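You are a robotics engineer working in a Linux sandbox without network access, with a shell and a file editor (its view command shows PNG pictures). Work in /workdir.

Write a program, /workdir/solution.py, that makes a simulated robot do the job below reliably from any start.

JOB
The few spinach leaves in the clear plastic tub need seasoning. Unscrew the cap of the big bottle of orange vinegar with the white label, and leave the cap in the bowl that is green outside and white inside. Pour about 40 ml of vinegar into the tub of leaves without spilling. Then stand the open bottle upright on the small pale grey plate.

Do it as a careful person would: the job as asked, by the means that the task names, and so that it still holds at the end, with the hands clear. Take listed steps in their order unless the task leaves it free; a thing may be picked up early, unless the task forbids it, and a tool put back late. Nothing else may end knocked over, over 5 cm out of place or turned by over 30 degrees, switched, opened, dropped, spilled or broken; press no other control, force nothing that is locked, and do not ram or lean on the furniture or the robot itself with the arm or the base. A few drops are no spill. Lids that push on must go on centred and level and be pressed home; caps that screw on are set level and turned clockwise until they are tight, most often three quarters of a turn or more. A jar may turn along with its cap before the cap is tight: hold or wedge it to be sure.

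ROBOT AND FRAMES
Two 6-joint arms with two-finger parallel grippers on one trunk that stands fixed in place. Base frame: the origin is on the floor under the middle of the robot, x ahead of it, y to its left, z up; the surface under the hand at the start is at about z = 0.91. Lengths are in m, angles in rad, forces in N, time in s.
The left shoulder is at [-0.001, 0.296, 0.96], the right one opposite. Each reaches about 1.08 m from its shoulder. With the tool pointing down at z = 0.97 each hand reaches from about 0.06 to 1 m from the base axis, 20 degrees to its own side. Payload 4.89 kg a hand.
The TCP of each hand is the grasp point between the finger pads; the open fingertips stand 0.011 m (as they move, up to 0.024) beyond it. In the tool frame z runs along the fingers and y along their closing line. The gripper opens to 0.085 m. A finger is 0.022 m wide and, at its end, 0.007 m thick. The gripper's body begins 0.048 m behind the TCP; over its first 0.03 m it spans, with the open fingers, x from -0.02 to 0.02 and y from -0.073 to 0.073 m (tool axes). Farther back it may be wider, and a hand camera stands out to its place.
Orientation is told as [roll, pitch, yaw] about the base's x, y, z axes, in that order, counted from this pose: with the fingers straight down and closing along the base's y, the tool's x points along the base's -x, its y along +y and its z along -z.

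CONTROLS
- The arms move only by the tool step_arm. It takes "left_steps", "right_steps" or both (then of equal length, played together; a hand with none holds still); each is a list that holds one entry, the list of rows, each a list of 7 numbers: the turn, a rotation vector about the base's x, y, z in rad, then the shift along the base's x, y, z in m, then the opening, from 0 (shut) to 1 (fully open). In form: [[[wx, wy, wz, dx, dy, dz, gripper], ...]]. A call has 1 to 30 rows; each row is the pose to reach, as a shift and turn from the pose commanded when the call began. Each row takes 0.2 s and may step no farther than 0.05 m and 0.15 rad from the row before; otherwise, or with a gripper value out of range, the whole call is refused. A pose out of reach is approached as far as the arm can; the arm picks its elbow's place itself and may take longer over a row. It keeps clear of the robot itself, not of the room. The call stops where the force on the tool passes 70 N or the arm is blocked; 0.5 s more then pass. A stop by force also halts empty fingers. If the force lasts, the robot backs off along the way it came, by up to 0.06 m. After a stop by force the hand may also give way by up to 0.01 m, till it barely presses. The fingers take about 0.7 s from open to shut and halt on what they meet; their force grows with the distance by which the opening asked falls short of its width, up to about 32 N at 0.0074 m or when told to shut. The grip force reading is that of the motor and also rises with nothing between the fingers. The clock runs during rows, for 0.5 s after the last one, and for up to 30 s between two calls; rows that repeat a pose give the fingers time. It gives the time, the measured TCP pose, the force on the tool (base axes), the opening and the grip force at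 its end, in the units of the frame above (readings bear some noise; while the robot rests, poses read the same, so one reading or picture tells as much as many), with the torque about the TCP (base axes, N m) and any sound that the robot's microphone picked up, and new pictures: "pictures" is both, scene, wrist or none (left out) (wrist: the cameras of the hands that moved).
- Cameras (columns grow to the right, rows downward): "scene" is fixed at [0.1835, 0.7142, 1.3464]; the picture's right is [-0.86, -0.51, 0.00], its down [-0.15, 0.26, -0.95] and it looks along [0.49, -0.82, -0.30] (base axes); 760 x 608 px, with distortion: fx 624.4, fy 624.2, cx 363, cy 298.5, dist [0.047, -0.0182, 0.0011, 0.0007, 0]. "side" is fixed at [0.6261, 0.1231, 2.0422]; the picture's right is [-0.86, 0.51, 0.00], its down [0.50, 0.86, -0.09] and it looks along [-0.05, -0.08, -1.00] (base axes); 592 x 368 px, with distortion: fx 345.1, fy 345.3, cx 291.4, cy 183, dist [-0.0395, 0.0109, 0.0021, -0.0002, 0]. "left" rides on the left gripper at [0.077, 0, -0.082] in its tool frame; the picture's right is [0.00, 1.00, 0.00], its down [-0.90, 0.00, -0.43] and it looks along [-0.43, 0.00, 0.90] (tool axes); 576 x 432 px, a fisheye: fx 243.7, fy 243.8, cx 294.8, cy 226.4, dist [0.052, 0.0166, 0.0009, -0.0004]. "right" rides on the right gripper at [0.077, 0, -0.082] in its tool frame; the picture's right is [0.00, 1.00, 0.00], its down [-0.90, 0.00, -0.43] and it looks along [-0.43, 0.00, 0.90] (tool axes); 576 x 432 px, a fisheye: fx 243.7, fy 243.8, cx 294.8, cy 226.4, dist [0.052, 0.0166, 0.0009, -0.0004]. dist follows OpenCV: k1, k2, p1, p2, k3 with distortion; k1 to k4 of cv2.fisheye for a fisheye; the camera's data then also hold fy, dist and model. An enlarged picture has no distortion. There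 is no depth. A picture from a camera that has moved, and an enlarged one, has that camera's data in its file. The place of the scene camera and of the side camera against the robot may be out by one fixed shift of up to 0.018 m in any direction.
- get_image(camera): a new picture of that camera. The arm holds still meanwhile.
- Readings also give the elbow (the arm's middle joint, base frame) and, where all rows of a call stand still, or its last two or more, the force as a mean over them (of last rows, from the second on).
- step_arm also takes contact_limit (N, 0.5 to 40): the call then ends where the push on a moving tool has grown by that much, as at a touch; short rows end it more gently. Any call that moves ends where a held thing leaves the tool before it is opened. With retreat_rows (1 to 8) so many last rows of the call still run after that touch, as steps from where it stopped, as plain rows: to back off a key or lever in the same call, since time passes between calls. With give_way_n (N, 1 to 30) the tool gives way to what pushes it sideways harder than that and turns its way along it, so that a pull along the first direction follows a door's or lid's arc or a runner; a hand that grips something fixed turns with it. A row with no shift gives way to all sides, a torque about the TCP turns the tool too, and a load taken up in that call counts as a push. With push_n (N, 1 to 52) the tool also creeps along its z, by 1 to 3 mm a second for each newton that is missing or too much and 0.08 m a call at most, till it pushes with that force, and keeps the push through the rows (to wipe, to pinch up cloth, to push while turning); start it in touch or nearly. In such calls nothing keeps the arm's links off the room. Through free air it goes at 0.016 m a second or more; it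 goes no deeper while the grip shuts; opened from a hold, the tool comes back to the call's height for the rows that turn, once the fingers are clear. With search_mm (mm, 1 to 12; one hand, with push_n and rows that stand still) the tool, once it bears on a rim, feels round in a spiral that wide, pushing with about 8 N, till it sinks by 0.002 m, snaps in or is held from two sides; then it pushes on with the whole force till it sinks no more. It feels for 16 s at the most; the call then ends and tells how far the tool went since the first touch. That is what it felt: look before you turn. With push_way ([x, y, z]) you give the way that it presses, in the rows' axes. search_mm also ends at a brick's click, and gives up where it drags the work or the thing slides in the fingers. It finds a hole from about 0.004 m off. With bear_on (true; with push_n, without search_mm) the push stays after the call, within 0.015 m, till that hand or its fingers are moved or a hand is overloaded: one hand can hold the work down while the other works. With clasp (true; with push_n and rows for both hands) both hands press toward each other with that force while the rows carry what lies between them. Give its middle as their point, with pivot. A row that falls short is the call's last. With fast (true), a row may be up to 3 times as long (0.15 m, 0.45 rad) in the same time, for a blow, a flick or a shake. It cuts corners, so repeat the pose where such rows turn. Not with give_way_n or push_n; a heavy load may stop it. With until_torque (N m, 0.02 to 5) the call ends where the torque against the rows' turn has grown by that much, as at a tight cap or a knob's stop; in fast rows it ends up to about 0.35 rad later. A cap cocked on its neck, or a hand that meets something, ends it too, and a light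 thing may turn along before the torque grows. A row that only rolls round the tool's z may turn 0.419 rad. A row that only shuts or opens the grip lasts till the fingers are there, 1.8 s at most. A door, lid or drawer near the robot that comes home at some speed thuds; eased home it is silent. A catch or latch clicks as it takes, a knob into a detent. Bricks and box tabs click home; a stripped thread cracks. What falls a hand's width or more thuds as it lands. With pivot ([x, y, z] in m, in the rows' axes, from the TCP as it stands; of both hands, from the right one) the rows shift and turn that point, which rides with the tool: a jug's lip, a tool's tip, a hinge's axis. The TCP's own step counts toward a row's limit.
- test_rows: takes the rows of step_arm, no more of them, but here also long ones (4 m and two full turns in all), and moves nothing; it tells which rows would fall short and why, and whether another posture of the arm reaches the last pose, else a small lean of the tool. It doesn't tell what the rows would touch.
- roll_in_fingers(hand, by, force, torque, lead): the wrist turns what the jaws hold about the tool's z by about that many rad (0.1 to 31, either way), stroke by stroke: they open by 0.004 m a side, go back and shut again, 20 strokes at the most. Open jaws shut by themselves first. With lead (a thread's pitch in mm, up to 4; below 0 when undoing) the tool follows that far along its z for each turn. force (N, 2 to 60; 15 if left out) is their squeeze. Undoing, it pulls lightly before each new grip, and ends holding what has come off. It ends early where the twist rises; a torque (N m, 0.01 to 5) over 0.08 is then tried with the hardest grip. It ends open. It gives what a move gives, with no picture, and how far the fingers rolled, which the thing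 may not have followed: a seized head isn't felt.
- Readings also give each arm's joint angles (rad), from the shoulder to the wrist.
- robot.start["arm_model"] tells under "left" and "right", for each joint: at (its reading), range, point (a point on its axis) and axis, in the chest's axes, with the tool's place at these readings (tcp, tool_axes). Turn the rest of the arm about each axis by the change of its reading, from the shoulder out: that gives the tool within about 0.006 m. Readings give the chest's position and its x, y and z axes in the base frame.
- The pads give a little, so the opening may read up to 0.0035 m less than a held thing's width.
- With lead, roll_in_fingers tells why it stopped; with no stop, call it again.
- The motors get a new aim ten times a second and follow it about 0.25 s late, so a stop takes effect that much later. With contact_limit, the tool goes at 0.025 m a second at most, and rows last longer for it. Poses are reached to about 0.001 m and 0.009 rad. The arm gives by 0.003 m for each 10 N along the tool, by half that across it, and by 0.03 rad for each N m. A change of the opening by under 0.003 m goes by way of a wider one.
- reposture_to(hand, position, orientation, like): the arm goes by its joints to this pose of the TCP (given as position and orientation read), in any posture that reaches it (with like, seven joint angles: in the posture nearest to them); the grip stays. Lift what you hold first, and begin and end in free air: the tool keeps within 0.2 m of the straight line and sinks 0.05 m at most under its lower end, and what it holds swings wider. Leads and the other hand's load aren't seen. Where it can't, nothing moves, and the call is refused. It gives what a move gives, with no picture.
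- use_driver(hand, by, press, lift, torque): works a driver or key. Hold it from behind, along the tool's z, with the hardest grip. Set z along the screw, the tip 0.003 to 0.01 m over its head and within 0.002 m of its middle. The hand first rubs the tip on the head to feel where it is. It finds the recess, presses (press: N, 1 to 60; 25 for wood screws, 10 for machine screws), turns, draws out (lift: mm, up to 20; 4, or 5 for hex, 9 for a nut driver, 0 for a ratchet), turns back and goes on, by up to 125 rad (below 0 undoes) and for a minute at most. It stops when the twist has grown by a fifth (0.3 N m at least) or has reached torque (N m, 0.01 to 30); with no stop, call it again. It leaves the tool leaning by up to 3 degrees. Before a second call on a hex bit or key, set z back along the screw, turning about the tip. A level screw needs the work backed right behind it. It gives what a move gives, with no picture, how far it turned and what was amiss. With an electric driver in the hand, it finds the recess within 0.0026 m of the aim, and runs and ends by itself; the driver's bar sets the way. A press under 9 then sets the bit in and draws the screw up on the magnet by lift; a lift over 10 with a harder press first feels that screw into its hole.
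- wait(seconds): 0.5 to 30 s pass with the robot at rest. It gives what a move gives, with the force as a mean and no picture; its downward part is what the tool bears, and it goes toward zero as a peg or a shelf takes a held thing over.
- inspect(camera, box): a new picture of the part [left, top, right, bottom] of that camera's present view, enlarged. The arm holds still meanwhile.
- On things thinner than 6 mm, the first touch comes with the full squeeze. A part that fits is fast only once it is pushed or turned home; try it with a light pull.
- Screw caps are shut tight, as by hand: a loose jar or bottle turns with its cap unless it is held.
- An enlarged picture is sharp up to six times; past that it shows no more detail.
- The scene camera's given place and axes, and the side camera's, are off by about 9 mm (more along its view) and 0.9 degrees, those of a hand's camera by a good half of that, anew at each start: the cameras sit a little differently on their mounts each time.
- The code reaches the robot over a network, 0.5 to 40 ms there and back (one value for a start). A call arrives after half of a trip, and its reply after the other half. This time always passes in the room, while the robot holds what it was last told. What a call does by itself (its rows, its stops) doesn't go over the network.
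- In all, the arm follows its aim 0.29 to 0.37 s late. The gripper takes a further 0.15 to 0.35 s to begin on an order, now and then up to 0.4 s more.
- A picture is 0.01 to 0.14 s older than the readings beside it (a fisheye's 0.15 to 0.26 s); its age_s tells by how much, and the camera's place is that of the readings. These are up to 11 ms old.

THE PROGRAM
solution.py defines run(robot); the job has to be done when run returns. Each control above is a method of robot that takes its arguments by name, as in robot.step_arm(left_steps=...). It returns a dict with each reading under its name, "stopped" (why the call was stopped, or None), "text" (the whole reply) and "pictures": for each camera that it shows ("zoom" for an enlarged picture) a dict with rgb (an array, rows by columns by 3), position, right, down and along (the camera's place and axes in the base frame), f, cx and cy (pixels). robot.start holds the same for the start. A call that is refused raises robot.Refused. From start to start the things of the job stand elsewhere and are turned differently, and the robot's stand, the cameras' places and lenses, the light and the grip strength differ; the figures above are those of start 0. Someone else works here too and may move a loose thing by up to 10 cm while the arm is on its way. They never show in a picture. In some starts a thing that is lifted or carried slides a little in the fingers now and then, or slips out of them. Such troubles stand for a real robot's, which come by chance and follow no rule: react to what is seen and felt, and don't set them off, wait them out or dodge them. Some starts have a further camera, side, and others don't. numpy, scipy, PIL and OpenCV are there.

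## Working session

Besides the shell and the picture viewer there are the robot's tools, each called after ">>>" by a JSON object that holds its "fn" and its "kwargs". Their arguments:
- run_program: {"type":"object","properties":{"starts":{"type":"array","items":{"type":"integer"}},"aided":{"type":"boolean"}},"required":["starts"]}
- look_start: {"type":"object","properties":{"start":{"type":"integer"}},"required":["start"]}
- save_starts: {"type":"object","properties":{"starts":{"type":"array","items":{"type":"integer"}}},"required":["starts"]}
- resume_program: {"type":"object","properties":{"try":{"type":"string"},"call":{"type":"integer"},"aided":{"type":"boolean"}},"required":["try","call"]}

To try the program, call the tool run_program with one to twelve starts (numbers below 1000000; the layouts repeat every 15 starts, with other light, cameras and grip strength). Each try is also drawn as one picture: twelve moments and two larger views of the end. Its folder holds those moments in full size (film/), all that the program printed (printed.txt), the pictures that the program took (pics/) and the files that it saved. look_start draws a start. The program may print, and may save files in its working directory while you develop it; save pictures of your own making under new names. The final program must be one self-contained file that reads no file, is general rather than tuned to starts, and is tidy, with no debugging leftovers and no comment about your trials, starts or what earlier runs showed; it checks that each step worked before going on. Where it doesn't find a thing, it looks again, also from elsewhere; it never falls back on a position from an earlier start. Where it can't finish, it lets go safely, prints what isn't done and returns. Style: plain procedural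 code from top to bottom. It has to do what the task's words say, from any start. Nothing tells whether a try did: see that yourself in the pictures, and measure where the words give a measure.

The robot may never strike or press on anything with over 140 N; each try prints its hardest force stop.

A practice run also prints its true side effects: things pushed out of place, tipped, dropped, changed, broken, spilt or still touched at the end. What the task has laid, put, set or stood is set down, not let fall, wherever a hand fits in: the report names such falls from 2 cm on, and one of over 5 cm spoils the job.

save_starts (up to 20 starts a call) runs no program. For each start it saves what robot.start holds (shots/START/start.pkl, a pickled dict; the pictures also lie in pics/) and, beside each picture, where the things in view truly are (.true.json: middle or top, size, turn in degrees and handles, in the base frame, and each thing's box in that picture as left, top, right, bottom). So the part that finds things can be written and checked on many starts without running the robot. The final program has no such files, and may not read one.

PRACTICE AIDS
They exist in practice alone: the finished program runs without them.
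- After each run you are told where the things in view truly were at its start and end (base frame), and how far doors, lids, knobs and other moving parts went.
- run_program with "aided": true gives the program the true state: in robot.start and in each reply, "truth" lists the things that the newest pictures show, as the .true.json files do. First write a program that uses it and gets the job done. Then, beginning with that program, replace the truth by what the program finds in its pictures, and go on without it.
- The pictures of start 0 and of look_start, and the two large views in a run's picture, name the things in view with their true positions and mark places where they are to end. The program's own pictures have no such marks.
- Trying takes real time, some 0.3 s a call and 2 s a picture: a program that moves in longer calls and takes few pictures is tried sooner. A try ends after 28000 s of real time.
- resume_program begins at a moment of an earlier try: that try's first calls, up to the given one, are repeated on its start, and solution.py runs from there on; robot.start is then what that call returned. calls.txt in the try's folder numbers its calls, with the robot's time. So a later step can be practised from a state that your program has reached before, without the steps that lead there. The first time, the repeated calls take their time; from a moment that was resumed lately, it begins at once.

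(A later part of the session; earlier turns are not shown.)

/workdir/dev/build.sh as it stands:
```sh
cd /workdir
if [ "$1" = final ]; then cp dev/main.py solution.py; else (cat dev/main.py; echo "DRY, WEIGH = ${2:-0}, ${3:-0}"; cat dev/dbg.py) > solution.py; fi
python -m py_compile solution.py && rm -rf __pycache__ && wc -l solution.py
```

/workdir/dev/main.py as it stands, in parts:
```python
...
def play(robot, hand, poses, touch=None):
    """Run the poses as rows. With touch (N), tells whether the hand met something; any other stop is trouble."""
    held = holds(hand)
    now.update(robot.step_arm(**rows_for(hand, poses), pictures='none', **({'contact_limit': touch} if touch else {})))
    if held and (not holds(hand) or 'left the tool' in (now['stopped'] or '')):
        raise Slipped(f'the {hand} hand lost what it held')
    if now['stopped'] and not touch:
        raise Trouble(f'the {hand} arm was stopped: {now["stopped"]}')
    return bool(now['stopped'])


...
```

View /workdir/runs/009_start6/film.png

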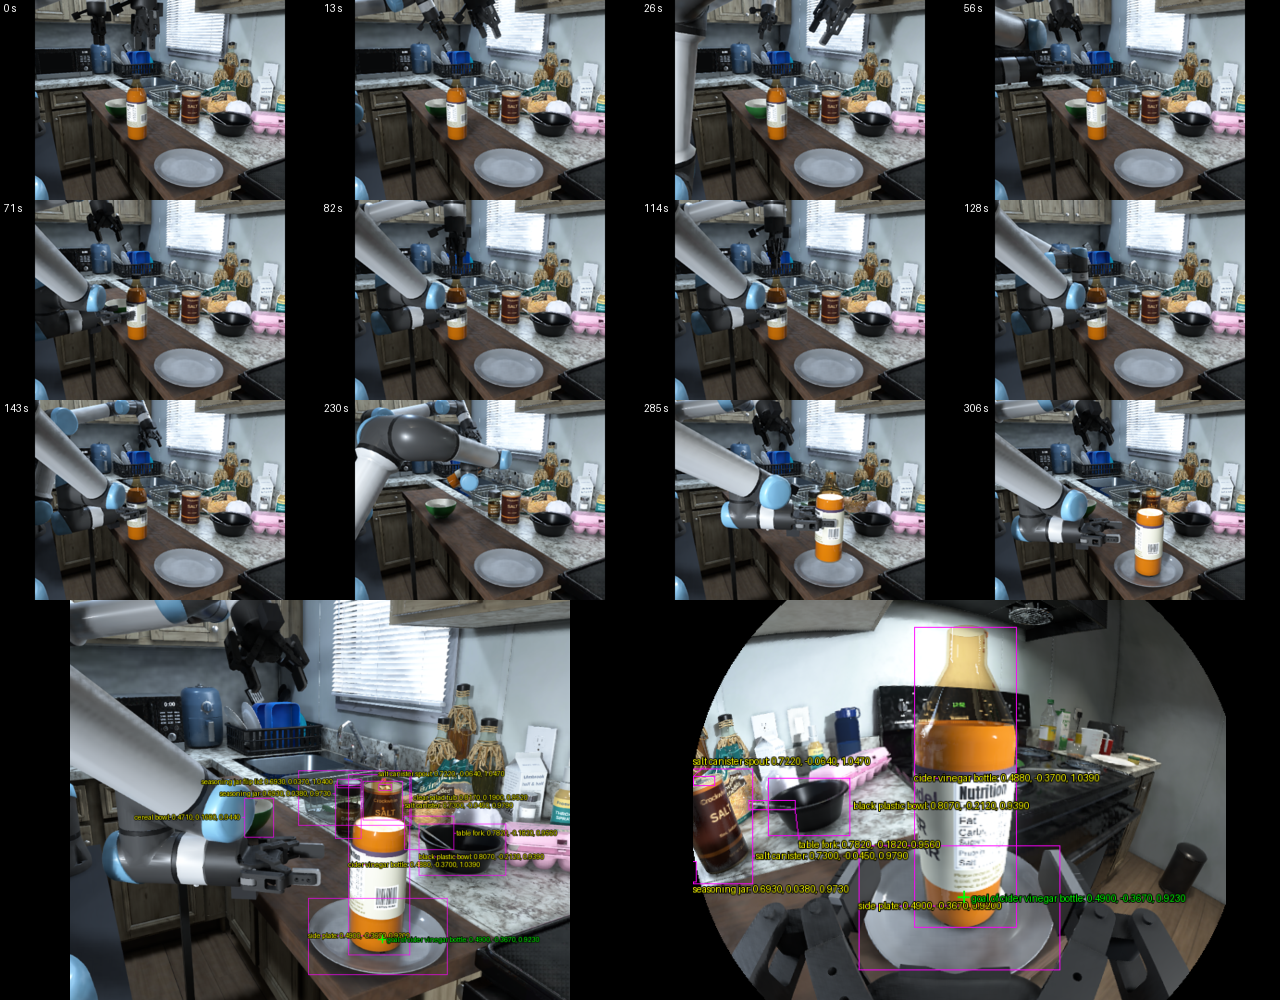

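```bash
cd /workdir/runs/009_start6; awk '/^56 /{f=1} f' log.txt | grep -v -E "get_image|force|in hand bottle" | cut -c1-215 | sed 's/ q \[/ [/; s/step_arm //' | tail -n 62
```

```text
56 roll_in_fingers left unscrew_cap t 108.3 [0.4479, -0.0843, 1.1727] [-4.0e-01  1.0e-01  1.1e+02] F [0.4, 0.2, -0.7] w 0.0343 [0.7 0.3 0.  1.1 1.4 1.6 2.6] it has come off its thread and is still held
57 left move<rise<unwind<leave_cap t 109.3 [0.448, -0.084, 1.2036] [-4.0e-01  1.0e-01  1.1e+02] F [-0.1, -0.2, 1.2] w 0.0343 [0.7 0.3 0.  1.  1.4 1.6 2.6] 
58 left move<unwind<leave_cap t 114.2 [0.4482, -0.0842, 1.2041] [ -0.6   0.  -40.3] F [-0.1, 0.1, -2.0] w 0.0343 [ 0.7  0.3  0.   1.   1.4  1.6 -0. ] 
59 left move<lay_cap<leave_cap t 117.0 [0.4689, 0.1686, 1.2004] [  0.3   0.2 -94.9] F [-0.1, 0.0, -1.0] w 0.0342 [ 0.3 -0.1  0.   1.5  1.4  1.6 -1.4] 
     in hand cap [0.0007 0.0001 0.0122] 2
   FIND bowl 1 [0.47  0.168] score 0.98 err [1. 0.] -68.0 cpu 0.0
62 left move<lay_cap<leave_cap t 119.9 [0.4704, 0.1673, 1.03] [ -0.3  -0.2 -94.9] F [-0.7, -0.6, -0.8] w 0.0335 [ 0.3 -0.   0.   1.9  1.9  1.6 -1.4] 
     in hand cap [ 0.0017 -0.0004  0.0083] 1
   FIND bowl 1 [0.47  0.166] score 0.77 err [ 1. -2.] -68.0 cpu 0.0
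68 left move<lower<lay_cap<leave_cap t 129.4 [0.4715, 0.1677, 0.9412] [ -0.2  -0.2 -94.9] F [-1.1, 0.4, 2.4] w 0.0335 [ 0.3  0.1  0.   2.   2.1  1.6 -1.4] 
70 left grip<lay_cap<leave_cap t 131.9 [0.4713, 0.1676, 0.9402] [ -0.2  -0.2 -94.9] F [-0.7, 0.4, 0.0] w 0.0518 [ 0.3  0.1  0.   2.   2.1  1.6 -1.4] 
71 left move<rise<lay_cap<leave_cap t 133.5 [0.4704, 0.167, 1.0799] [ -0.1  -0.2 -94.9] F [0.2, 0.1, 0.0] w 0.0518 [ 0.3 -0.1  0.   1.8  1.7  1.6 -1.4] 
72 left grip<lay_cap<leave_cap t 135.2 [0.4704, 0.1669, 1.0799] [ -0.1  -0.2 -94.9] F [-0.2, -0.2, -1.2] w 0.0851 [ 0.3 -0.1  0.   1.8  1.7  1.6 -1.4] 
   FIND bowl 1 [0.472 0.166] score 0.98 err [ 1. -2.] -67.0 cpu 0.0
   FIND cap 1 [0.472 0.166] score 1.54 err [-1. -2.] 8.0 cpu 0.0
77 left move<rise<leave_cap t 139.2 [0.4704, 0.167, 1.2411] [ -0.1  -0.2 -94.9] F [-1.1, 0.0, 0.1] w 0.0851 [ 0.3 -0.   0.   1.4  1.3  1.6 -1.4] 
78 left move<watch_tub<pour t 141.5 [0.7573, 0.3656, 1.2371] [ -0.1 -30.2 -70. ] F [-0.4, -0.3, -0.1] w 0.0851 [-0.3  0.4  0.   0.9  1.4  1.  -1.5] 
   FIND tub 1 [0.82  0.194 4.5  ] score 0.50 err [3. 4.] 5.0 cpu 1.4
81 test_rows reaches<choose_aim<pour every row is in reach
82 left move<watch_tub<carry<pour t 144.8 [0.7577, 0.365, 1.2382] [  0.  -30.2 -69.9] F [-0.7, 0.2, 0.1] w 0.0851 [-0.3  0.4  0.   0.9  1.4  1.  -1.5] 
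83 right move<rise<carry<pour t 146.9 [0.4496, -0.0858, 1.1901] [-23.3  89.5 164.8] F [0.2, 0.0, -11.9] w 0.0742 [ 0.7 -0.2  0.   2.   0.2 -2.1  0. ] 
85 inspect right gauge<gauge<carry<pour
    find_band [0.1198 0.2349]
    find_surface [0.1927 0.4211]
   GAUGE 772.6 ml grip 0.1198
   WEIGHT [0.05, 0.04, -11.44]
87 right move<carry<pour t 184.3 [0.6123, 0.2422, 1.191] [-171.3   89.8   73.7] F [0.4, -1.0, -11.3] w 0.0742 [ 0.6  0.6  0.   1.1  0.1 -1.   0. ] 
89 inspect right gauge<gauge<carry<pour
    find_band [0.1196 0.2097]
    find_surface [0.1926 0.6454]
   GAUGE 772.3 ml grip 0.1196
   WEIGHT [0.01, 0.01, -11.41]
   FIND tub 1 [0.821 0.193 4.5  ] score 0.49 err [4. 3.] 5.0 cpu 1.5
93 right move<tip<pour t 224.0 [0.6581, 0.2431, 1.1045] [-90.   27.  155.3] F [-1.1, -0.3, -11.8] w 0.0742 [ 0.5  0.7  0.   1.1  0.2 -1.   1.1] 
   FIND tub 1 [0.82  0.194 4.5  ] score 0.48 err [3. 4.] 5.0 cpu 1.4
96 right tip<pour t 230.5 [0.6567, 0.2432, 1.1053] [-89.9  30.8 154.9] F [0.2, -0.1, -11.4] w 0.0742 [ 0.5  0.7  0.   1.1  0.2 -1.   1. ] 
98 right move<tip<pour t 235.1 [0.6123, 0.2417, 1.1899] [ -23.9   89.9 -138.6] F [0.7, 0.5, -10.9] w 0.0742 [ 0.6  0.6  0.   1.1  0.1 -1.   0. ] 
99 test_rows reaches<choose_aim<pour every row is in reach
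100 left move<watch_tub<carry<pour t 235.9 [0.7581, 0.3653, 1.2379] [  0.  -30.9 -69.9] F [0.6, 0.3, 0.0] w 0.0851 [-0.3  0.4  0.   0.9  1.4  1.  -1.5] 
101 right move<carry<pour t 236.8 [0.6122, 0.2419, 1.1902] [ -44.3   89.9 -159. ] F [0.2, -0.1, -11.5] w 0.0742 [ 0.6  0.6  0.   1.1  0.1 -1.   0. ] 
103 inspect right gauge<gauge<carry<pour
    find_band [0.1192 0.2028]
    find_surface [0.1802 0.4222]
   GAUGE 734.7 ml grip 0.1192
   WEIGHT [-0.01, -0.01, -11.05]
105 left move<watch_tub<carry<stand_bottle t 270.7 [0.7577, 0.3654, 1.2384] [ -0.1 -30.2 -69.9] F [0.7, -0.6, 0.6] w 0.0851 [-0.3  0.4  0.   0.9  1.4  1.  -1.5] 
106 right move<carry<stand_bottle t 276.3 [0.4893, -0.3691, 1.1906] [112.6  89.5 -99.5] F [0.0, 0.6, -11.0] w 0.0742 [ 0.2 -0.3  0.   2.1  0.2 -2.3 -0. ] 
108 inspect right gauge<gauge<carry<stand_bottle
    find_band [0.1198 0.2408]
    find_surface [0.1807 0.4307]
   GAUGE 736.4 ml grip 0.1198
109 left move<stand_bottle t 282.4 [0.4464, -0.1225, 1.275] [  0.1 -34.  -80.3] F [0.0, 0.1, -0.2] w 0.0851 [ 0.6  0.1  0.   1.3  1.9  1.2 -0.7] 
   FIND plate 1 [ 0.488 -0.368] score 0.92 err [-2. -1.] 101.0 cpu 0.0
112 right move<stand_bottle t 285.5 [0.4878, -0.3685, 1.0787] [113.3  89.5 -98.7] F [-0.6, -0.2, -11.2] w 0.0742 [ 0.2 -0.2  0.   2.3  0.5 -2.3 -0. ] 
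   FIND plate 1 [ 0.489 -0.367] score 0.66 err [-1.  0.] 101.0 cpu 0.0
118 right move<lower<stand_bottle t 292.7 [0.4878, -0.3691, 1.0362] [128.1  89.5 -84. ] F [0.8, -1.9, -7.9] w 0.0742 [ 0.2 -0.1  0.   2.4  0.7 -2.3 -0. ] 
120 right move<lower<stand_bottle t 294.5 [0.4883, -0.3686, 1.0363] [ 106.2   89.3 -105.8] F [-0.7, -2.3, -6.2] w 0.0742 [ 0.2 -0.1  0.   2.4  0.7 -2.3 -0. ] 
122 right move<lower<stand_bottle t 296.4 [0.4883, -0.369, 1.0361] [ 100.1   89.6 -112. ] F [-0.2, -1.1, -0.8] w 0.0742 [ 0.2 -0.1  0.   2.4  0.7 -2.3 -0. ] 
124 right grip<release_bottle<stand_bottle t 299.7 [0.4883, -0.3691, 1.0361] [  92.2   89.7 -119.8] F [-0.9, -0.1, 0.2] w 0.0852 [ 0.2 -0.1  0.   2.4  0.7 -2.3 -0. ] 
125 right move<release_bottle<stand_bottle t 302.2 [0.4125, -0.3205, 1.0333] [  91.6   89.7 -120.4] F [0.1, 0.3, -0.2] w 0.0852 [ 0.5 -0.2  0.   2.4  0.7 -2.6 -0. ] 
   FIND bottle 2 [ 0.4886 -0.3721] score 0.36 err [ 0.6 -2.1] -106.0 cpu 0.2
   FIND plate 1 [ 0.49 -0.37] score 0.59 err [ 0. -3.] 101.0 cpu 0.0
```

```bash
cd /workdir; sh dev/build.sh dev 0 0
```

```text
947 solution.py
```

>>> {"fn": "run_program", "kwargs": {"starts": [20,21,22,23,24,25,26,27,28,29,30,31], "aided": true}}

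```text
start 20: the program ran to its end; ended at 212 s after 126 calls; force stops 0; side effects: none; picture: runs/010_start20/film.png
truly, at the start (base frame, m): cider vinegar bottle middle [0.514, 0.071, 1.033], turned -86.0 degrees; cereal bowl middle [0.584, 0.28, 0.944], turned -106.0 degrees; clear salad tub middle [0.867, 0.24, 0.952], turned 5.0 degrees; side plate middle [0.61, -0.203, 0.92], turned -136.0 degrees; lid middle [0.514, 0.071, 1.152], turned -86.0 degrees; seasoning jar flip lid middle [0.743, 0.087, 1.04], turned to -0.0 degrees (shut 0.0, open 150.0)
truly, at the end (base frame, m): cider vinegar bottle middle [0.607, -0.204, 1.039], turned -127.0 degrees; cereal bowl middle [0.584, 0.28, 0.944], turned -106.0 degrees; clear salad tub middle [0.867, 0.24, 0.952], turned 5.0 degrees; side plate middle [0.61, -0.203, 0.92], turned -136.0 degrees; seasoning jar flip lid middle [0.743, 0.087, 1.04], turned to -0.0 degrees (shut 0.0, open 150.0); salt canister spout middle [0.772, -0.014, 1.047], turned to -0.0 degrees (shut 0.0, open 60.0); table fork middle [0.832, -0.132, 0.956], turned -50.0 degrees; salt canister middle [0.78, 0.005, 0.979], turned -24.0 degrees; seasoning jar middle [0.743, 0.088, 0.973], turned -20.0 degrees; black plastic bowl middle [0.857, -0.162, 0.939], turned -90.0 degrees; lid middle [0.583, 0.278, 0.925], turned -15.0 degrees; spinach leaf middle [0.817, -0.509, 0.973], turned 107.0 degrees; spinach leaf middle [0.8, -0.523, 0.964], turned 161.0 degrees; spinach leaf middle [0.793, -0.53, 0.977], turned -42.0 degrees; spinach leaf middle [0.818, -0.515, 0.975], turned 104.0 degrees; spinach leaf middle [0.808, -0.524, 0.969], turned -26.0 degrees
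truly, parts that move: seasoning jar flip lid turns from 0 (shut) to 150 (open) degrees: -0 at the start, -0 to -0 on the way, -0 at the end; salt canister spout turns from 0 (shut) to 60 (open) degrees: -0 at the start, -0 to -0 on the way, -0 at the end; tap spout turns from 0 (shut) to -65 (open) degrees: 0 at the start, 0 to 0 on the way, 0 at the end
Poured about 46 ml.
Done.

start 21: the program ran to its end; ended at 287 s after 176 calls; force stops 0; side effects: none; picture: runs/010_start21/film.png
truly, at the start (base frame, m): cider vinegar bottle middle [0.448, -0.085, 1.033], turned -66.0 degrees; cereal bowl middle [0.469, 0.168, 0.944], turned -68.0 degrees; clear salad tub middle [0.817, 0.19, 0.952], turned 5.0 degrees; side plate middle [0.49, -0.367, 0.92], turned 101.0 degrees; lid middle [0.448, -0.085, 1.152], turned -66.0 degrees; salt canister spout middle [0.722, -0.064, 1.047], turned to -0.0 degrees (shut 0.0, open 60.0); seasoning jar flip lid middle [0.693, 0.038, 1.04], turned to -0.0 degrees (shut 0.0, open 150.0)
truly, at the end (base frame, m): cider vinegar bottle middle [0.502, -0.379, 1.039], turned -104.0 degrees; cereal bowl middle [0.469, 0.168, 0.944], turned -67.0 degrees; clear salad tub middle [0.817, 0.19, 0.952], turned 5.0 degrees; side plate middle [0.49, -0.367, 0.92], turned 101.0 degrees; salt canister spout middle [0.722, -0.064, 1.047], turned to -0.0 degrees (shut 0.0, open 60.0); seasoning jar flip lid middle [0.693, 0.038, 1.04], turned to -0.0 degrees (shut 0.0, open 150.0); table fork middle [0.782, -0.182, 0.956], turned -50.0 degrees; seasoning jar middle [0.693, 0.038, 0.973], turned -20.0 degrees; salt canister middle [0.73, -0.045, 0.979], turned -24.0 degrees; black plastic bowl middle [0.807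, -0.212, 0.939], turned -90.0 degrees; spinach leaf middle [0.743, -0.579, 0.977], turned -42.0 degrees; spinach leaf middle [0.767, -0.558, 0.973], turned 107.0 degrees; spinach leaf middle [0.739, -0.59, 0.971], turned -47.0 degrees; spinach leaf middle [0.722, -0.617, 0.979], turned 10.0 degrees; spinach leaf middle [0.768, -0.565, 0.975], turned 104.0 degrees; spinach leaf middle [0.729, -0.63, 0.98], turned -169.0 degrees
truly, parts that move: salt canister spout turns from 0 (shut) to 60 (open) degrees: -0 at the start, -0 to -0 on the way, -0 at the end; seasoning jar flip lid turns from 0 (shut) to 150 (open) degrees: -0 at the start, -0 to -0 on the way, -0 at the end; tap spout turns from 0 (shut) to -65 (open) degrees: 0 at the start, 0 to 0 on the way, 0 at the end
SLID bottle 90 gauge<gauge<carry<pour [-5.9  0.1 -0.3] 5
SLID bottle 95 refind<tip<pour [-10.3  -0.1  -0.7] 60
Poured about 61 ml.
SLID bottle 107 gauge<gauge<carry<stand_bottle [-14.9  -0.1  -0.3] 9
CALL put_back 107
SLID bottle 153 gauge<gauge<carry<stand_bottle [-5.4 -0.2  0.4] 5
Done.

start 22: the program ran to its end; ended at 208 s after 126 calls; force stops 0; side effects: none; picture: runs/010_start22/film.png
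truly, at the start (base frame, m): cider vinegar bottle middle [0.499, 0.039, 1.033], turned -105.0 degrees; cereal bowl middle [0.523, 0.265, 0.944], turned -87.0 degrees; clear salad tub middle [0.853, 0.289, 0.952], turned 3.0 degrees; side plate middle [0.595, -0.255, 0.92], turned -4.0 degrees; lid middle [0.499, 0.039, 1.152], turned -105.0 degrees; seasoning jar flip lid middle [0.743, 0.137, 1.04], turned to -0.0 degrees (shut 0.0, open 150.0)
truly, at the end (base frame, m): cider vinegar bottle middle [0.595, -0.258, 1.039], turned -142.0 degrees; cereal bowl middle [0.523, 0.265, 0.944], turned -87.0 degrees; clear salad tub middle [0.853, 0.289, 0.952], turned 3.0 degrees; side plate middle [0.595, -0.255, 0.92], turned -4.0 degrees; salt canister spout middle [0.772, 0.036, 1.047], turned to -0.0 degrees (shut 0.0, open 60.0); seasoning jar flip lid middle [0.743, 0.137, 1.04], turned to -0.0 degrees (shut 0.0, open 150.0); table fork middle [0.832, -0.082, 0.956], turned -50.0 degrees; spinach leaf middle [0.793, -0.48, 0.977], turned -42.0 degrees; spinach leaf middle [0.817, -0.459, 0.973], turned 107.0 degrees; black plastic bowl middle [0.857, -0.112, 0.939], turned -90.0 degrees; seasoning jar middle [0.743, 0.138, 0.973], turned -20.0 degrees; spinach leaf middle [0.818, -0.465, 0.975], turned 104.0 degrees; spinach leaf middle [0.772, -0.517, 0.979], turned 10.0 degrees; salt canister middle [0.78, 0.055, 0.979], turned -24.0 degrees; spinach leaf middle [0.779, -0.531, 0.98], turned -169.0 degrees; spinach leaf middle [0.857, -0.453, 0.973], turned 84.0 degrees
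truly, parts that move: seasoning jar flip lid turns from 0 (shut) to 150 (open) degrees: -0 at the start, -0 to -0 on the way, -0 at the end; salt canister spout turns from 0 (shut) to 60 (open) degrees: -0 at the start, -0 to -0 on the way, -0 at the end
Poured about 37 ml.
Done.

start 23: the program ran to its end; ended at 211 s after 126 calls; force stops 0; side effects: none; picture: runs/010_start23/film.png
truly, at the start (base frame, m): cider vinegar bottle middle [0.559, 0.109, 1.033], turned -5.0 degrees; cereal bowl middle [0.577, 0.344, 0.944], turned -157.0 degrees; clear salad tub middle [0.867, 0.29, 0.952], turned 5.0 degrees; side plate middle [0.56, -0.131, 0.92], turned 94.0 degrees; lid middle [0.559, 0.109, 1.152], turned -5.0 degrees
truly, at the end (base frame, m): cider vinegar bottle middle [0.558, -0.133, 1.039], turned -38.0 degrees; cereal bowl middle [0.577, 0.344, 0.944], turned -157.0 degrees; clear salad tub middle [0.867, 0.29, 0.952], turned 5.0 degrees; side plate middle [0.56, -0.131, 0.92], turned 94.0 degrees; seasoning jar flip lid middle [0.743, 0.137, 1.04], turned to -0.0 degrees (shut 0.0, open 150.0); salt canister spout middle [0.772, 0.036, 1.047], turned to -0.0 degrees (shut 0.0, open 60.0); salt canister middle [0.78, 0.055, 0.979], turned -24.0 degrees; table fork middle [0.832, -0.082, 0.956], turned -50.0 degrees; seasoning jar middle [0.743, 0.138, 0.973], turned -20.0 degrees; black plastic bowl middle [0.857, -0.112, 0.939], turned -90.0 degrees; lid middle [0.578, 0.345, 0.925], turned 81.0 degrees
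truly, parts that move: seasoning jar flip lid turns from 0 (shut) to 150 (open) degrees: -0 at the start, -0 to -0 on the way, -0 at the end; salt canister spout turns from 0 (shut) to 60 (open) degrees: -0 at the start, -0 to -0 on the way, -0 at the end; tap spout turns from 0 (shut) to -65 (open) degrees: 0 at the start, 0 to 0 on the way, 0 at the end
Poured about 40 ml.
Done.

start 24: the program ran to its end; ended at 211 s after 126 calls; force stops 0; side effects: none; picture: runs/010_start24/film.png
truly, at the start (base frame, m): cider vinegar bottle middle [0.502, 0.036, 1.033], turned -99.0 degrees; cereal bowl middle [0.484, 0.317, 0.944], turned -123.0 degrees; clear salad tub middle [0.817, 0.29, 0.952], turned 5.0 degrees; side plate middle [0.492, -0.231, 0.92], turned 154.0 degrees; lid middle [0.502, 0.036, 1.152], turned -99.0 degrees; seasoning jar flip lid middle [0.693, 0.138, 1.04], turned to -0.0 degrees (shut 0.0, open 150.0); salt canister spout middle [0.722, 0.036, 1.047], turned to -0.0 degrees (shut 0.0, open 60.0)
truly, at the end (base frame, m): cider vinegar bottle middle [0.49, -0.232, 1.039], turned -137.0 degrees; cereal bowl middle [0.484, 0.317, 0.944], turned -123.0 degrees; clear salad tub middle [0.817, 0.29, 0.952], turned 5.0 degrees; side plate middle [0.492, -0.231, 0.92], turned 154.0 degrees; salt canister spout middle [0.722, 0.036, 1.047], turned to -0.0 degrees (shut 0.0, open 60.0); seasoning jar flip lid middle [0.693, 0.138, 1.04], turned to -0.0 degrees (shut 0.0, open 150.0); seasoning jar middle [0.693, 0.138, 0.973], turned -20.0 degrees; table fork middle [0.782, -0.082, 0.956], turned -50.0 degrees; salt canister middle [0.73, 0.055, 0.979], turned -24.0 degrees; black plastic bowl middle [0.807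, -0.112, 0.939], turned -90.0 degrees; spinach leaf middle [0.743, -0.479, 0.977], turned -42.0 degrees; spinach leaf middle [0.767, -0.458, 0.973], turned 107.0 degrees; spinach leaf middle [0.739, -0.49, 0.971], turned -47.0 degrees; spinach leaf middle [0.722, -0.517, 0.979], turned 10.0 degrees; spinach leaf middle [0.768, -0.465, 0.975], turned 104.0 degrees; spinach leaf middle [0.758, -0.474, 0.969], turned -26.0 degrees
truly, parts that move: seasoning jar flip lid turns from 0 (shut) to 150 (open) degrees: -0 at the start, -0 to -0 on the way, -0 at the end; salt canister spout turns from 0 (shut) to 60 (open) degrees: -0 at the start, -0 to -0 on the way, -0 at the end; tap spout turns from 0 (shut) to -65 (open) degrees: 0 at the start, 0 to 0 on the way, 0 at the end
Poured about 36 ml.
Done.

start 25: the program ran to its end; ended at 255 s after 152 calls; force stops 0; side effects: none; picture: runs/010_start25/film.png
truly, at the start (base frame, m): cider vinegar bottle middle [0.551, 0.069, 1.033], turned 121.0 degrees; cereal bowl middle [0.572, 0.244, 0.944], turned 124.0 degrees; clear salad tub middle [0.867, 0.19, 0.952], turned 5.0 degrees; side plate middle [0.613, -0.28, 0.92], turned 78.0 degrees; lid middle [0.551, 0.069, 1.152], turned 121.0 degrees
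truly, at the end (base frame, m): cider vinegar bottle middle [0.608, -0.282, 1.039], turned 73.0 degrees; cereal bowl middle [0.572, 0.244, 0.944], turned 124.0 degrees; clear salad tub middle [0.867, 0.19, 0.952], turned 5.0 degrees; side plate middle [0.613, -0.28, 0.92], turned 78.0 degrees; seasoning jar flip lid middle [0.743, 0.038, 1.04], turned to -0.0 degrees (shut 0.0, open 150.0); salt canister spout middle [0.772, -0.064, 1.047], turned to -0.0 degrees (shut 0.0, open 60.0); table fork middle [0.832, -0.182, 0.956], turned -50.0 degrees; salt canister middle [0.78, -0.045, 0.979], turned -24.0 degrees; black plastic bowl middle [0.857, -0.212, 0.939], turned -90.0 degrees; seasoning jar middle [0.743, 0.038, 0.973], turned -20.0 degrees; spinach leaf middle [0.483, 0.153, 0.916], turned 91.0 degrees; spinach leaf middle [0.793, -0.579, 0.977], turned -42.0 degrees; spinach leaf middle [0.818, -0.565, 0.975], turned 104.0 degrees; spinach leaf middle [0.789, -0.59, 0.971], turned -47.0 degrees; spinach leaf middle [0.772, -0.617, 0.979], turned 10.0 degrees; lid middle [0.572, 0.244, 0.925], turned -155.0 degrees
truly, parts that move: salt canister spout turns from 0 (shut) to 60 (open) degrees: -0 at the start, -0 to -0 on the way, -0 at the end; seasoning jar flip lid turns from 0 (shut) to 150 (open) degrees: -0 at the start, -0 to -0 on the way, -0 at the end; tap spout turns from 0 (shut) to -65 (open) degrees: 0 at the start, 0 to 0 on the way, 0 at the end
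SOUND 124 move<watch_tub<carry<pour ['heard: thud']
Poured about 42 ml.
Done.

start 26: the program ran to its end; ended at 209 s after 126 calls; force stops 0; side effects: none; picture: runs/010_start26/film.png
truly, at the start (base frame, m): cider vinegar bottle middle [0.497, 0.062, 1.033], turned -69.0 degrees; cereal bowl middle [0.517, 0.257, 0.944], turned -70.0 degrees; clear salad tub middle [0.817, 0.24, 0.952], turned 5.0 degrees; side plate middle [0.547, -0.18, 0.92], turned 6.0 degrees; lid middle [0.497, 0.062, 1.152], turned -69.0 degrees
truly, at the end (base frame, m): cider vinegar bottle middle [0.547, -0.184, 1.039], turned -105.0 degrees; cereal bowl middle [0.517, 0.257, 0.944], turned -70.0 degrees; clear salad tub middle [0.817, 0.24, 0.952], turned 5.0 degrees; side plate middle [0.547, -0.18, 0.92], turned 6.0 degrees; seasoning jar flip lid middle [0.693, 0.087, 1.04], turned to -0.0 degrees (shut 0.0, open 150.0); salt canister spout middle [0.722, -0.014, 1.047], turned to -0.0 degrees (shut 0.0, open 60.0); salt canister middle [0.73, 0.005, 0.979], turned -24.0 degrees; table fork middle [0.782, -0.132, 0.956], turned -50.0 degrees; seasoning jar middle [0.693, 0.088, 0.973], turned -20.0 degrees; black plastic bowl middle [0.807, -0.162, 0.939], turned -90.0 degrees; lid middle [0.517, 0.256, 0.925], turned 15.0 degrees
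truly, parts that move: seasoning jar flip lid turns from 0 (shut) to 150 (open) degrees: -0 at the start, -0 to -0 on the way, -0 at the end; salt canister spout turns from 0 (shut) to 60 (open) degrees: -0 at the start, -0 to -0 on the way, -0 at the end; tap spout turns from 0 (shut) to -65 (open) degrees: 0 at the start, 0 to 0 on the way, 0 at the end
Poured about 41 ml.
Done.

start 27: the program ran to its end; ended at 288 s after 172 calls; force stops 0; side effects: none; picture: runs/010_start27/film.png
truly, at the start (base frame, m): cider vinegar bottle middle [0.544, -0.134, 1.033], turned -171.0 degrees; cereal bowl middle [0.596, 0.203, 0.944], turned 39.0 degrees; clear salad tub middle [0.917, 0.19, 0.952], turned 5.0 degrees; side plate middle [0.627, -0.305, 0.92], turned -86.0 degrees; lid middle [0.544, -0.134, 1.152], turned -171.0 degrees
truly, at the end (base frame, m): cider vinegar bottle middle [0.629, -0.307, 1.039], turned 163.0 degrees; cereal bowl middle [0.597, 0.202, 0.944], turned 40.0 degrees; clear salad tub middle [0.917, 0.19, 0.952], turned 5.0 degrees; side plate middle [0.627, -0.305, 0.92], turned -86.0 degrees; salt canister spout middle [0.822, -0.064, 1.047], turned to -0.0 degrees (shut 0.0, open 60.0); seasoning jar flip lid middle [0.793, 0.037, 1.04], turned to -0.0 degrees (shut 0.0, open 150.0); table fork middle [0.882, -0.182, 0.956], turned -50.0 degrees; salt canister middle [0.83, -0.045, 0.979], turned -24.0 degrees; seasoning jar middle [0.793, 0.038, 0.973], turned -20.0 degrees; black plastic bowl middle [0.907, -0.212, 0.939], turned -90.0 degrees; spinach leaf middle [0.843, -0.58, 0.977], turned -42.0 degrees; spinach leaf middle [0.868, -0.565, 0.975], turned 104.0 degrees; spinach leaf middle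 [0.839, -0.59, 0.971], turned -47.0 degrees; lid middle [0.598, 0.2, 0.925], turned -93.0 degrees; spinach leaf middle [0.822, -0.617, 0.979], turned 10.0 degrees
truly, parts that move: seasoning jar flip lid turns from 0 (shut) to 150 (open) degrees: -0 at the start, -0 to -0 on the way, -0 at the end; salt canister spout turns from 0 (shut) to 60 (open) degrees: -0 at the start, -0 to -0 on the way, -0 at the end; tap spout turns from 0 (shut) to -65 (open) degrees: 0 at the start, 0 to 0 on the way, 0 at the end
Poured about 37 ml.
SLID bottle 105 gauge<gauge<carry<stand_bottle [-10.9  -0.1  -0.1] 4
CALL put_back 105
Done.

start 28: the program ran to its end; ended at 220 s after 126 calls; force stops 0; side effects: none; picture: runs/010_start28/film.png
truly, at the start (base frame, m): cider vinegar bottle middle [0.553, -0.062, 1.033], turned 37.0 degrees; cereal bowl middle [0.536, 0.336, 0.944], turned -52.0 degrees; clear salad tub middle [0.913, 0.254, 0.952], turned -177.0 degrees; side plate middle [0.608, -0.285, 0.92], turned -141.0 degrees; lid middle [0.553, -0.062, 1.152], turned 37.0 degrees
truly, at the end (base frame, m): cider vinegar bottle middle [0.606, -0.285, 1.039], turned 15.0 degrees; cereal bowl middle [0.537, 0.336, 0.944], turned -52.0 degrees; clear salad tub middle [0.913, 0.254, 0.952], turned -177.0 degrees; side plate middle [0.608, -0.285, 0.92], turned -141.0 degrees; salt canister spout middle [0.772, -0.014, 1.047], turned to -0.0 degrees (shut 0.0, open 60.0); seasoning jar flip lid middle [0.743, 0.087, 1.04], turned to -0.0 degrees (shut 0.0, open 150.0); table fork middle [0.832, -0.132, 0.956], turned -50.0 degrees; black plastic bowl middle [0.857, -0.162, 0.939], turned -90.0 degrees; seasoning jar middle [0.743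, 0.088, 0.973], turned -20.0 degrees; salt canister middle [0.78, 0.005, 0.979], turned -24.0 degrees; spinach leaf middle [0.8, -0.523, 0.964], turned 161.0 degrees; spinach leaf middle [0.793, -0.53, 0.977], turned -42.0 degrees; spinach leaf middle [0.817, -0.509, 0.973], turned 107.0 degrees; spinach leaf middle [0.818, -0.515, 0.975], turned 104.0 degrees; spinach leaf middle [0.789, -0.54, 0.971], turned -47.0 degrees; spinach leaf middle [0.772, -0.567, 0.979], turned 10.0 degrees
truly, parts that move: seasoning jar flip lid turns from 0 (shut) to 150 (open) degrees: -0 at the start, -0 to -0 on the way, -0 at the end; salt canister spout turns from 0 (shut) to 60 (open) degrees: -0 at the start, -0 to -0 on the way, -0 at the end; tap spout turns from 0 (shut) to -65 (open) degrees: 0 at the start, 0 to 0 on the way, 0 at the end
Poured about 48 ml.
SLID bottle 105 gauge<gauge<carry<stand_bottle [-4.7  0.5 -0.3] 0
Done.

start 29: the program ran to its end; ended at 213 s after 126 calls; force stops 0; side effects: none; picture: runs/010_start29/film.png
truly, at the start (base frame, m): cider vinegar bottle middle [0.638, 0.019, 1.033], turned 0.0 degrees; cereal bowl middle [0.528, 0.297, 0.944], turned 0.0 degrees; clear salad tub middle [0.867, 0.24, 0.952], turned 5.0 degrees; side plate middle [0.635, -0.211, 0.92], turned 175.0 degrees; lid middle [0.638, 0.019, 1.152], turned 0.0 degrees; seasoning jar flip lid middle [0.743, 0.087, 1.04], turned to -0.0 degrees (shut 0.0, open 150.0)
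truly, at the end (base frame, m): cider vinegar bottle middle [0.633, -0.212, 1.039], turned -36.0 degrees; cereal bowl middle [0.528, 0.297, 0.944], turned 0.0 degrees; clear salad tub middle [0.867, 0.24, 0.952], turned 5.0 degrees; side plate middle [0.635, -0.211, 0.92], turned 175.0 degrees; seasoning jar flip lid middle [0.743, 0.087, 1.04], turned to -0.0 degrees (shut 0.0, open 150.0); salt canister spout middle [0.772, -0.014, 1.047], turned to -0.0 degrees (shut 0.0, open 60.0); table fork middle [0.832, -0.132, 0.956], turned -50.0 degrees; salt canister middle [0.78, 0.005, 0.979], turned -24.0 degrees; black plastic bowl middle [0.857, -0.162, 0.939], turned -90.0 degrees; seasoning jar middle [0.743, 0.088, 0.973], turned -20.0 degrees; spinach leaf middle [0.817, -0.509, 0.973], turned 107.0 degrees; spinach leaf middle [0.8, -0.523, 0.964], turned 161.0 degrees; spinach leaf middle [0.793, -0.53, 0.977], turned -42.0 degrees; spinach leaf middle [0.818, -0.515, 0.975], turned 104.0 degrees; spinach leaf middle [0.789, -0.54, 0.971], turned -47.0 degrees; egg middle [0.96, -0.218, 0.943], turned -89.0 degrees
truly, parts that move: seasoning jar flip lid turns from 0 (shut) to 150 (open) degrees: -0 at the start, -0 to -0 on the way, -0 at the end; salt canister spout turns from 0 (shut) to 60 (open) degrees: -0 at the start, -0 to -0 on the way, -0 at the end; tap spout turns from 0 (shut) to -65 (open) degrees: 0 at the start, 0 to 0 on the way, 0 at the end
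Poured about 37 ml.
SLID bottle 105 gauge<gauge<carry<stand_bottle [-5.8  0.2 -1. ] 0
Done.

start 30: the program ran to its end; ended at 395 s after 253 calls; force stops 0; side effects: none; picture: runs/010_start30/film.png
truly, at the start (base frame, m): cider vinegar bottle middle [0.517, -0.026, 1.033], turned 37.0 degrees; cereal bowl middle [0.446, 0.228, 0.944], turned -176.0 degrees; clear salad tub middle [0.868, 0.244, 0.952], turned 174.0 degrees; side plate middle [0.534, -0.283, 0.92], turned 170.0 degrees; lid middle [0.517, -0.026, 1.152], turned 37.0 degrees; seasoning jar flip lid middle [0.693, 0.087, 1.04], turned to -0.0 degrees (shut 0.0, open 150.0); seasoning jar middle [0.693, 0.088, 0.973], turned -20.0 degrees; salt canister spout middle [0.722, -0.014, 1.047], turned to -0.0 degrees (shut 0.0, open 60.0)
truly, at the end (base frame, m): cider vinegar bottle middle [0.532, -0.284, 1.039], turned 17.0 degrees; cereal bowl middle [0.447, 0.228, 0.944], turned -176.0 degrees; clear salad tub middle [0.868, 0.244, 0.952], turned 174.0 degrees; side plate middle [0.534, -0.283, 0.92], turned 170.0 degrees; salt canister spout middle [0.722, -0.014, 1.047], turned to -0.0 degrees (shut 0.0, open 60.0); seasoning jar flip lid middle [0.693, 0.087, 1.04], turned to -0.0 degrees (shut 0.0, open 150.0); table fork middle [0.782, -0.132, 0.956], turned -50.0 degrees; seasoning jar middle [0.693, 0.088, 0.973], turned -20.0 degrees; black plastic bowl middle [0.807, -0.162, 0.939], turned -90.0 degrees; salt canister middle [0.73, 0.005, 0.979], turned -24.0 degrees; spinach leaf middle [0.75, -0.523, 0.964], turned 161.0 degrees; spinach leaf middle [0.743, -0.53, 0.977], turned -42.0 degrees; spinach leaf middle [0.767, -0.509, 0.973], turned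 107.0 degrees; spinach leaf middle [0.739, -0.54, 0.971], turned -47.0 degrees; spinach leaf middle [0.768, -0.515, 0.975], turned 104.0 degrees; spinach leaf middle [0.758, -0.524, 0.969], turned -26.0 degrees
truly, parts that move: seasoning jar flip lid turns from 0 (shut) to 150 (open) degrees: -0 at the start, -0 to -0 on the way, -0 at the end; salt canister spout turns from 0 (shut) to 60 (open) degrees: -0 at the start, -0 to -0 on the way, -0 at the end; tap spout turns from 0 (shut) to -65 (open) degrees: 0 at the start, 0 to 0 on the way, 0 at the end
CALL put_back 83
SLID bottle 116 gauge<gauge<carry<pour [-8.4  0.3 -0.5] 1
SLID bottle 134 refind<tip<pour [-2.7  0.9 -1.1] 65
SLID bottle 142 gauge<gauge<carry<pour [-6.9 -0.1 -0.2] 3
Poured about 87 ml.
CALL put_back 146
SLID bottle 187 gauge<gauge<carry<stand_bottle [-48.4  -0.1   1.2] 3
CALL put_back 187
Done.

start 31: the program ran to its end; ended at 282 s after 174 calls; force stops 0; side effects: none; picture: runs/010_start31/film.png
truly, at the start (base frame, m): cider vinegar bottle middle [0.545, 0.2, 1.033], turned 91.0 degrees; cereal bowl middle [0.544, 0.382, 0.944], turned 17.0 degrees; clear salad tub middle [0.867, 0.29, 0.952], turned 5.0 degrees; side plate middle [0.516, 0.004, 0.92], turned -178.0 degrees; lid middle [0.545, 0.2, 1.152], turned 91.0 degrees
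truly, at the end (base frame, m): cider vinegar bottle middle [0.516, 0.003, 1.039], turned 58.0 degrees; cereal bowl middle [0.544, 0.382, 0.944], turned 17.0 degrees; clear salad tub middle [0.867, 0.29, 0.952], turned 5.0 degrees; side plate middle [0.516, 0.004, 0.92], turned -178.0 degrees; salt canister spout middle [0.772, 0.036, 1.047], turned to -0.0 degrees (shut 0.0, open 60.0); seasoning jar flip lid middle [0.743, 0.137, 1.04], turned to -0.0 degrees (shut 0.0, open 150.0); seasoning jar middle [0.743, 0.138, 0.973], turned -20.0 degrees; salt canister middle [0.78, 0.055, 0.979], turned -24.0 degrees; lid middle [0.542, 0.381, 0.925], turned -178.0 degrees; table fork middle [0.832, -0.082, 0.956], turned -50.0 degrees; black plastic bowl middle [0.857, -0.112, 0.939], turned -90.0 degrees
truly, parts that move: seasoning jar flip lid turns from 0 (shut) to 150 (open) degrees: -0 at the start, -0 to -0 on the way, -0 at the end; salt canister spout turns from 0 (shut) to 60 (open) degrees: -0 at the start, -0 to -0 on the way, -0 at the end; tap spout turns from 0 (shut) to -65 (open) degrees: 0 at the start, 0 to 0 on the way, 0 at the end
SLID bottle 90 gauge<gauge<carry<pour [-5.2  0.1  0.6] 0
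Poured about 47 ml.
SLID bottle 107 gauge<gauge<carry<stand_bottle [-8.6 -0.4  0.3] 3
CALL put_back 107
SLID bottle 150 gauge<gauge<carry<stand_bottle [ 0.  -0.3 -2.8] 0
Done.
```

```bash
cd /workdir/runs
for s in 20 21 22 23 24 25 26 27 28 29 30 31; do echo "== $s"; awk '/inspect/{i=$1; getline; h=$0; sub(/ *in hand bottle /,"",h)} /find_band/{b=$0; sub(/ *find_band /,"",b)} /find_surface/{f=$0; sub(/ *find_surface /,"",f)} /GAUGE/{print i, h, "band",b,"surf",f,$2} /step_arm right move<tip.*\[ *-(89|90|88|91)/{split($0,a,"[][]"); print "   ready",$1,a[4],a[7]}' 010_start$s/log.txt | tr -s ' '; done
```

```text
== 20
85 [ 0.0035 0. -0.0003] 0 band [0.1182 0.137 ] surf [0.192 0.4147] 770.8
88 [ 0.0023 -0.0001 -0.0007] 1 band [0.1192 0.1858] surf [0.1917 0.6252] 770.0
 ready 91 -90.1 26.8 154.8 w 0.0768 q 
101 [ 0.0025 0.0001 -0.0014] 0 band [0.1188 0.2007] surf [0.1772 0.3373] 723.8
105 [ 0.003 -0.0004 -0.0008] 1 band [0.1194 0.165 ] surf [0.1771 0.3301] 723.4
== 21
87 [ 0.0042 0.0001 -0.0004] 0 band [0.1178 0.2674] surf [0.1923 0.6017] 771.6
90 [-0.0017 0.0002 -0.0007] 5 band [0.1312 0.1874] surf [0.1988 0.4923] 786.7
 ready 93 -90.1 30. 155.2 w 0.0737 q 
103 [-0.0125 -0.0003 -0.0016] 7 band [0.1316 0.0631] surf [0.1778 0.4218] 726.0
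150 [ 0.0025 -0. -0.0001] 0 band [0.1188 0.2704] surf [0.1824 0.3756] 742.2
153 [-0.0029 -0.0002 0.0003] 5 band [0.1306 0.2811] surf [0.1889 0.393 ] 762.3
== 22
85 [ 0.0027 -0.0002 -0.0023] 0 band [0.1198 0.2348] surf [0.1922 0.4622] 771.3
88 [ 0.003 -0.0001 -0.0019] 0 band [0.12 0.222] surf [0.1927 0.5223] 772.6
 ready 91 -90. 27.1 155.1 w 0.0767 q 
101 [ 0.0029 0. -0.0019] 0 band [0.12 0.23] surf [0.1805 0.4075] 735.7
105 [ 0.0033 -0.0003 -0.0023] 0 band [0.1196 0.2692] surf [0.1799 0.366 ] 733.6
== 23
85 [ 0.0028 0.0003 -0.0012] 0 band [0.1214 0.1731] surf [0.1995 0.2171] 788.1
88 [ 0.0034 -0.0004 -0.0008] 0 band [0.121 0.1668] surf [0.1931 0.4459] 773.6
 ready 91 -90.1 27.5 154.8 w 0.0749 q 
101 [ 0.0031 -0.0004 -0.0012] 0 band [0.1208 0.1614] surf [0.18 0.3974] 734.0
105 [ 0.0033 -0.0002 -0.0004] 0 band [0.1202 0.2277] surf [0.1793 0.3023] 731.5
== 24
85 [ 0.0018 -0.0001 -0.0023] 0 band [0.1218 0.2515] surf [0.19 0.2874] 765.4
88 [ 0.0021 0.0004 -0.0017] 0 band [0.121 0.2502] surf [0.1928 0.5515] 772.9
 ready 91 -90.1 27. 155.1 w 0.0773 q 
101 [ 0.0019 -0.0003 -0.0017] 1 band [0.1212 0.2276] surf [0.1807 0.4829] 736.4
105 [ 0.0022 0.0006 -0.0018] 0 band [0.1218 0.2745] surf [0.1814 0.4157] 738.8
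== 25
85 [ 0.003 0.0001 -0.0024] 0 band [0.123 0.1625] surf [0.2036 0.3105] 795.6
88 [ 0.0028 -0.0001 -0.0014] 0 band [0.1224 0.1769] surf [0.1954 0.3167] 779.2
 ready 91 -89.8 28.4 155.1 w 0.0767 q 
101 [ 0.0025 0.0001 -0.0024] 0 band [0.1208 0.1521] surf [0.1835 0.3345] 745.8
 ready 104 -90.2 24. 154.9 w 0.0767 q 
114 [ 0.0029 -0.0003 -0.0016] 0 band [0.1226 0.1579] surf [0.1828 0.3771] 743.5
 ready 117 -89.8 23. 155.1 w 0.0767 q 
127 [ 0.0031 -0. -0.0016] 0 band [0.1226 0.1739] surf [0.181 0.4267] 737.4
131 [ 0.0025 0.0001 -0.0024] 0 band [0.1216 0.2184] surf [0.1794 0.4351] 731.8
== 26
85 [0.003 0.0005 0.0003] 0 band [0.1176 0.283 ] surf [0.1873 0.3083] 757.6
88 [0.0027 0.0001 0.0003] 1 band [0.1174 0.2787] surf [0.1905 0.422 ] 766.7
 ready 91 -89.9 25.9 155.1 w 0.0756 q 
101 [0.0027 0.0006 0.0011] 0 band [0.1176 0.2715] surf [0.1778 0.4274] 726.0
105 [0.0027 0.0007 0.0004] 0 band [0.1182 0.3128] surf [0.1779 0.445 ] 726.4
== 27
85 [ 0.0019 0.0003 -0.0009] 0 band [0.1204 0.1384] surf [0.1922 0.5566] 771.3
88 [ 0.0021 -0.0001 -0.0006] 0 band [0.1222 0.1121] surf [0.1939 0.4801] 775.6
 ready 91 -90. 27.7 155.1 w 0.0756 q 
101 [ 0.0019 0.0003 -0.0008] 0 band [0.122 0.1128] surf [0.1813 0.3196] 738.5
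148 [ 0.0035 -0.0004 0.0005] 0 band [0.117 0.1519] surf [0.1777 0.3119] 725.6
151 [0.0034 0.0004 0.0005] 1 band [0.117 0.1614] surf [0.1777 0.3207] 725.6
== 28
85 [ 0.0038 -0.0002 -0.0004] 0 band [0.1168 0.1717] surf [0.1905 0.3709] 766.7
88 [0.0032 0.0001 0.0002] 0 band [0.1172 0.1533] surf [0.1909 0.5201] 767.8
 ready 91 -90.3 26.6 155.1 w 0.0767 q 
101 [ 0.0041 -0.0002 0. ] 0 band [0.1168 0.1565] surf [0.1761 0.3854] 719.6
105 [-0.0006 0.0003 -0.0002] 0 band [0.1212 0.1499] surf [0.1754 0.337 ] 716.9
== 29
85 [0.0037 0. 0.0001] 0 band [0.1182 0.1989] surf [0.1942 0.297 ] 776.4
88 [ 0.0038 -0.0002 0.0001] 0 band [0.119 0.2107] surf [0.1951 0.3731] 778.5
 ready 91 -90. 28.2 155. w 0.0763 q 
101 [ 0.004 -0.0002 0.0008] 0 band [0.119 0.1782] surf [0.1822 0.3308] 741.5
105 [-0.0018 0. -0.0002] 0 band [0.1246 0.1653] surf [0.1813 0.3595] 738.5
== 30
113 [ 0.003 0. -0.0014] 0 band [0.119 0.1577] surf [0.1918 0.6179] 770.2
116 [-0.0054 0.0003 -0.0018] 1 band [0.131 0.1812] surf [0.1959 0.4236] 780.4
 ready 119 -89.9 28.3 155. w 0.0747 q 
129 [-0.0047 -0.0006 -0.0018] 0 band [0.132 0.2091] surf [0.1865 0.4241] 755.2
 ready 132 -90.1 24.7 154.9 w 0.0733 q 
142 [-0.0143 0.0002 -0.003 ] 3 band [0.1274 0.0546] surf [0.1694 0.417 ] 692.9
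227 [ 0.0024 -0.0007 -0.0011] 0 band [0.1192 0.1526] surf [0.1793 0.3749] 731.5
230 [ 0.0022 0.0001 -0.0007] 0 band [0.1212 0.1503] surf [0.1809 0.4293] 737.1
== 31
87 [ 0.0032 0. -0.0011] 0 band [0.1188 0.1097] surf [0.1899 0.3607] 765.1
90 [-0.002 0.0001 -0.0005] 0 band [0.1218 0.1308] surf [0.1895 0.4492] 764.0
 ready 93 -89.7 26. 155.1 w 0.0749 q 
103 [-0.0011 0.0001 -0.001 ] 0 band [0.1214 0.1221] surf [0.1753 0.4306] 716.5
150 [ 0.003 -0.0003 -0.0028] 0 band [0.124 0.2132] surf [0.179 0.3735] 730.4
153 [ 0.0028 0. -0.0029] 0 band [0.1246 0.2213] surf [0.1826 0.3741] 742.8
```

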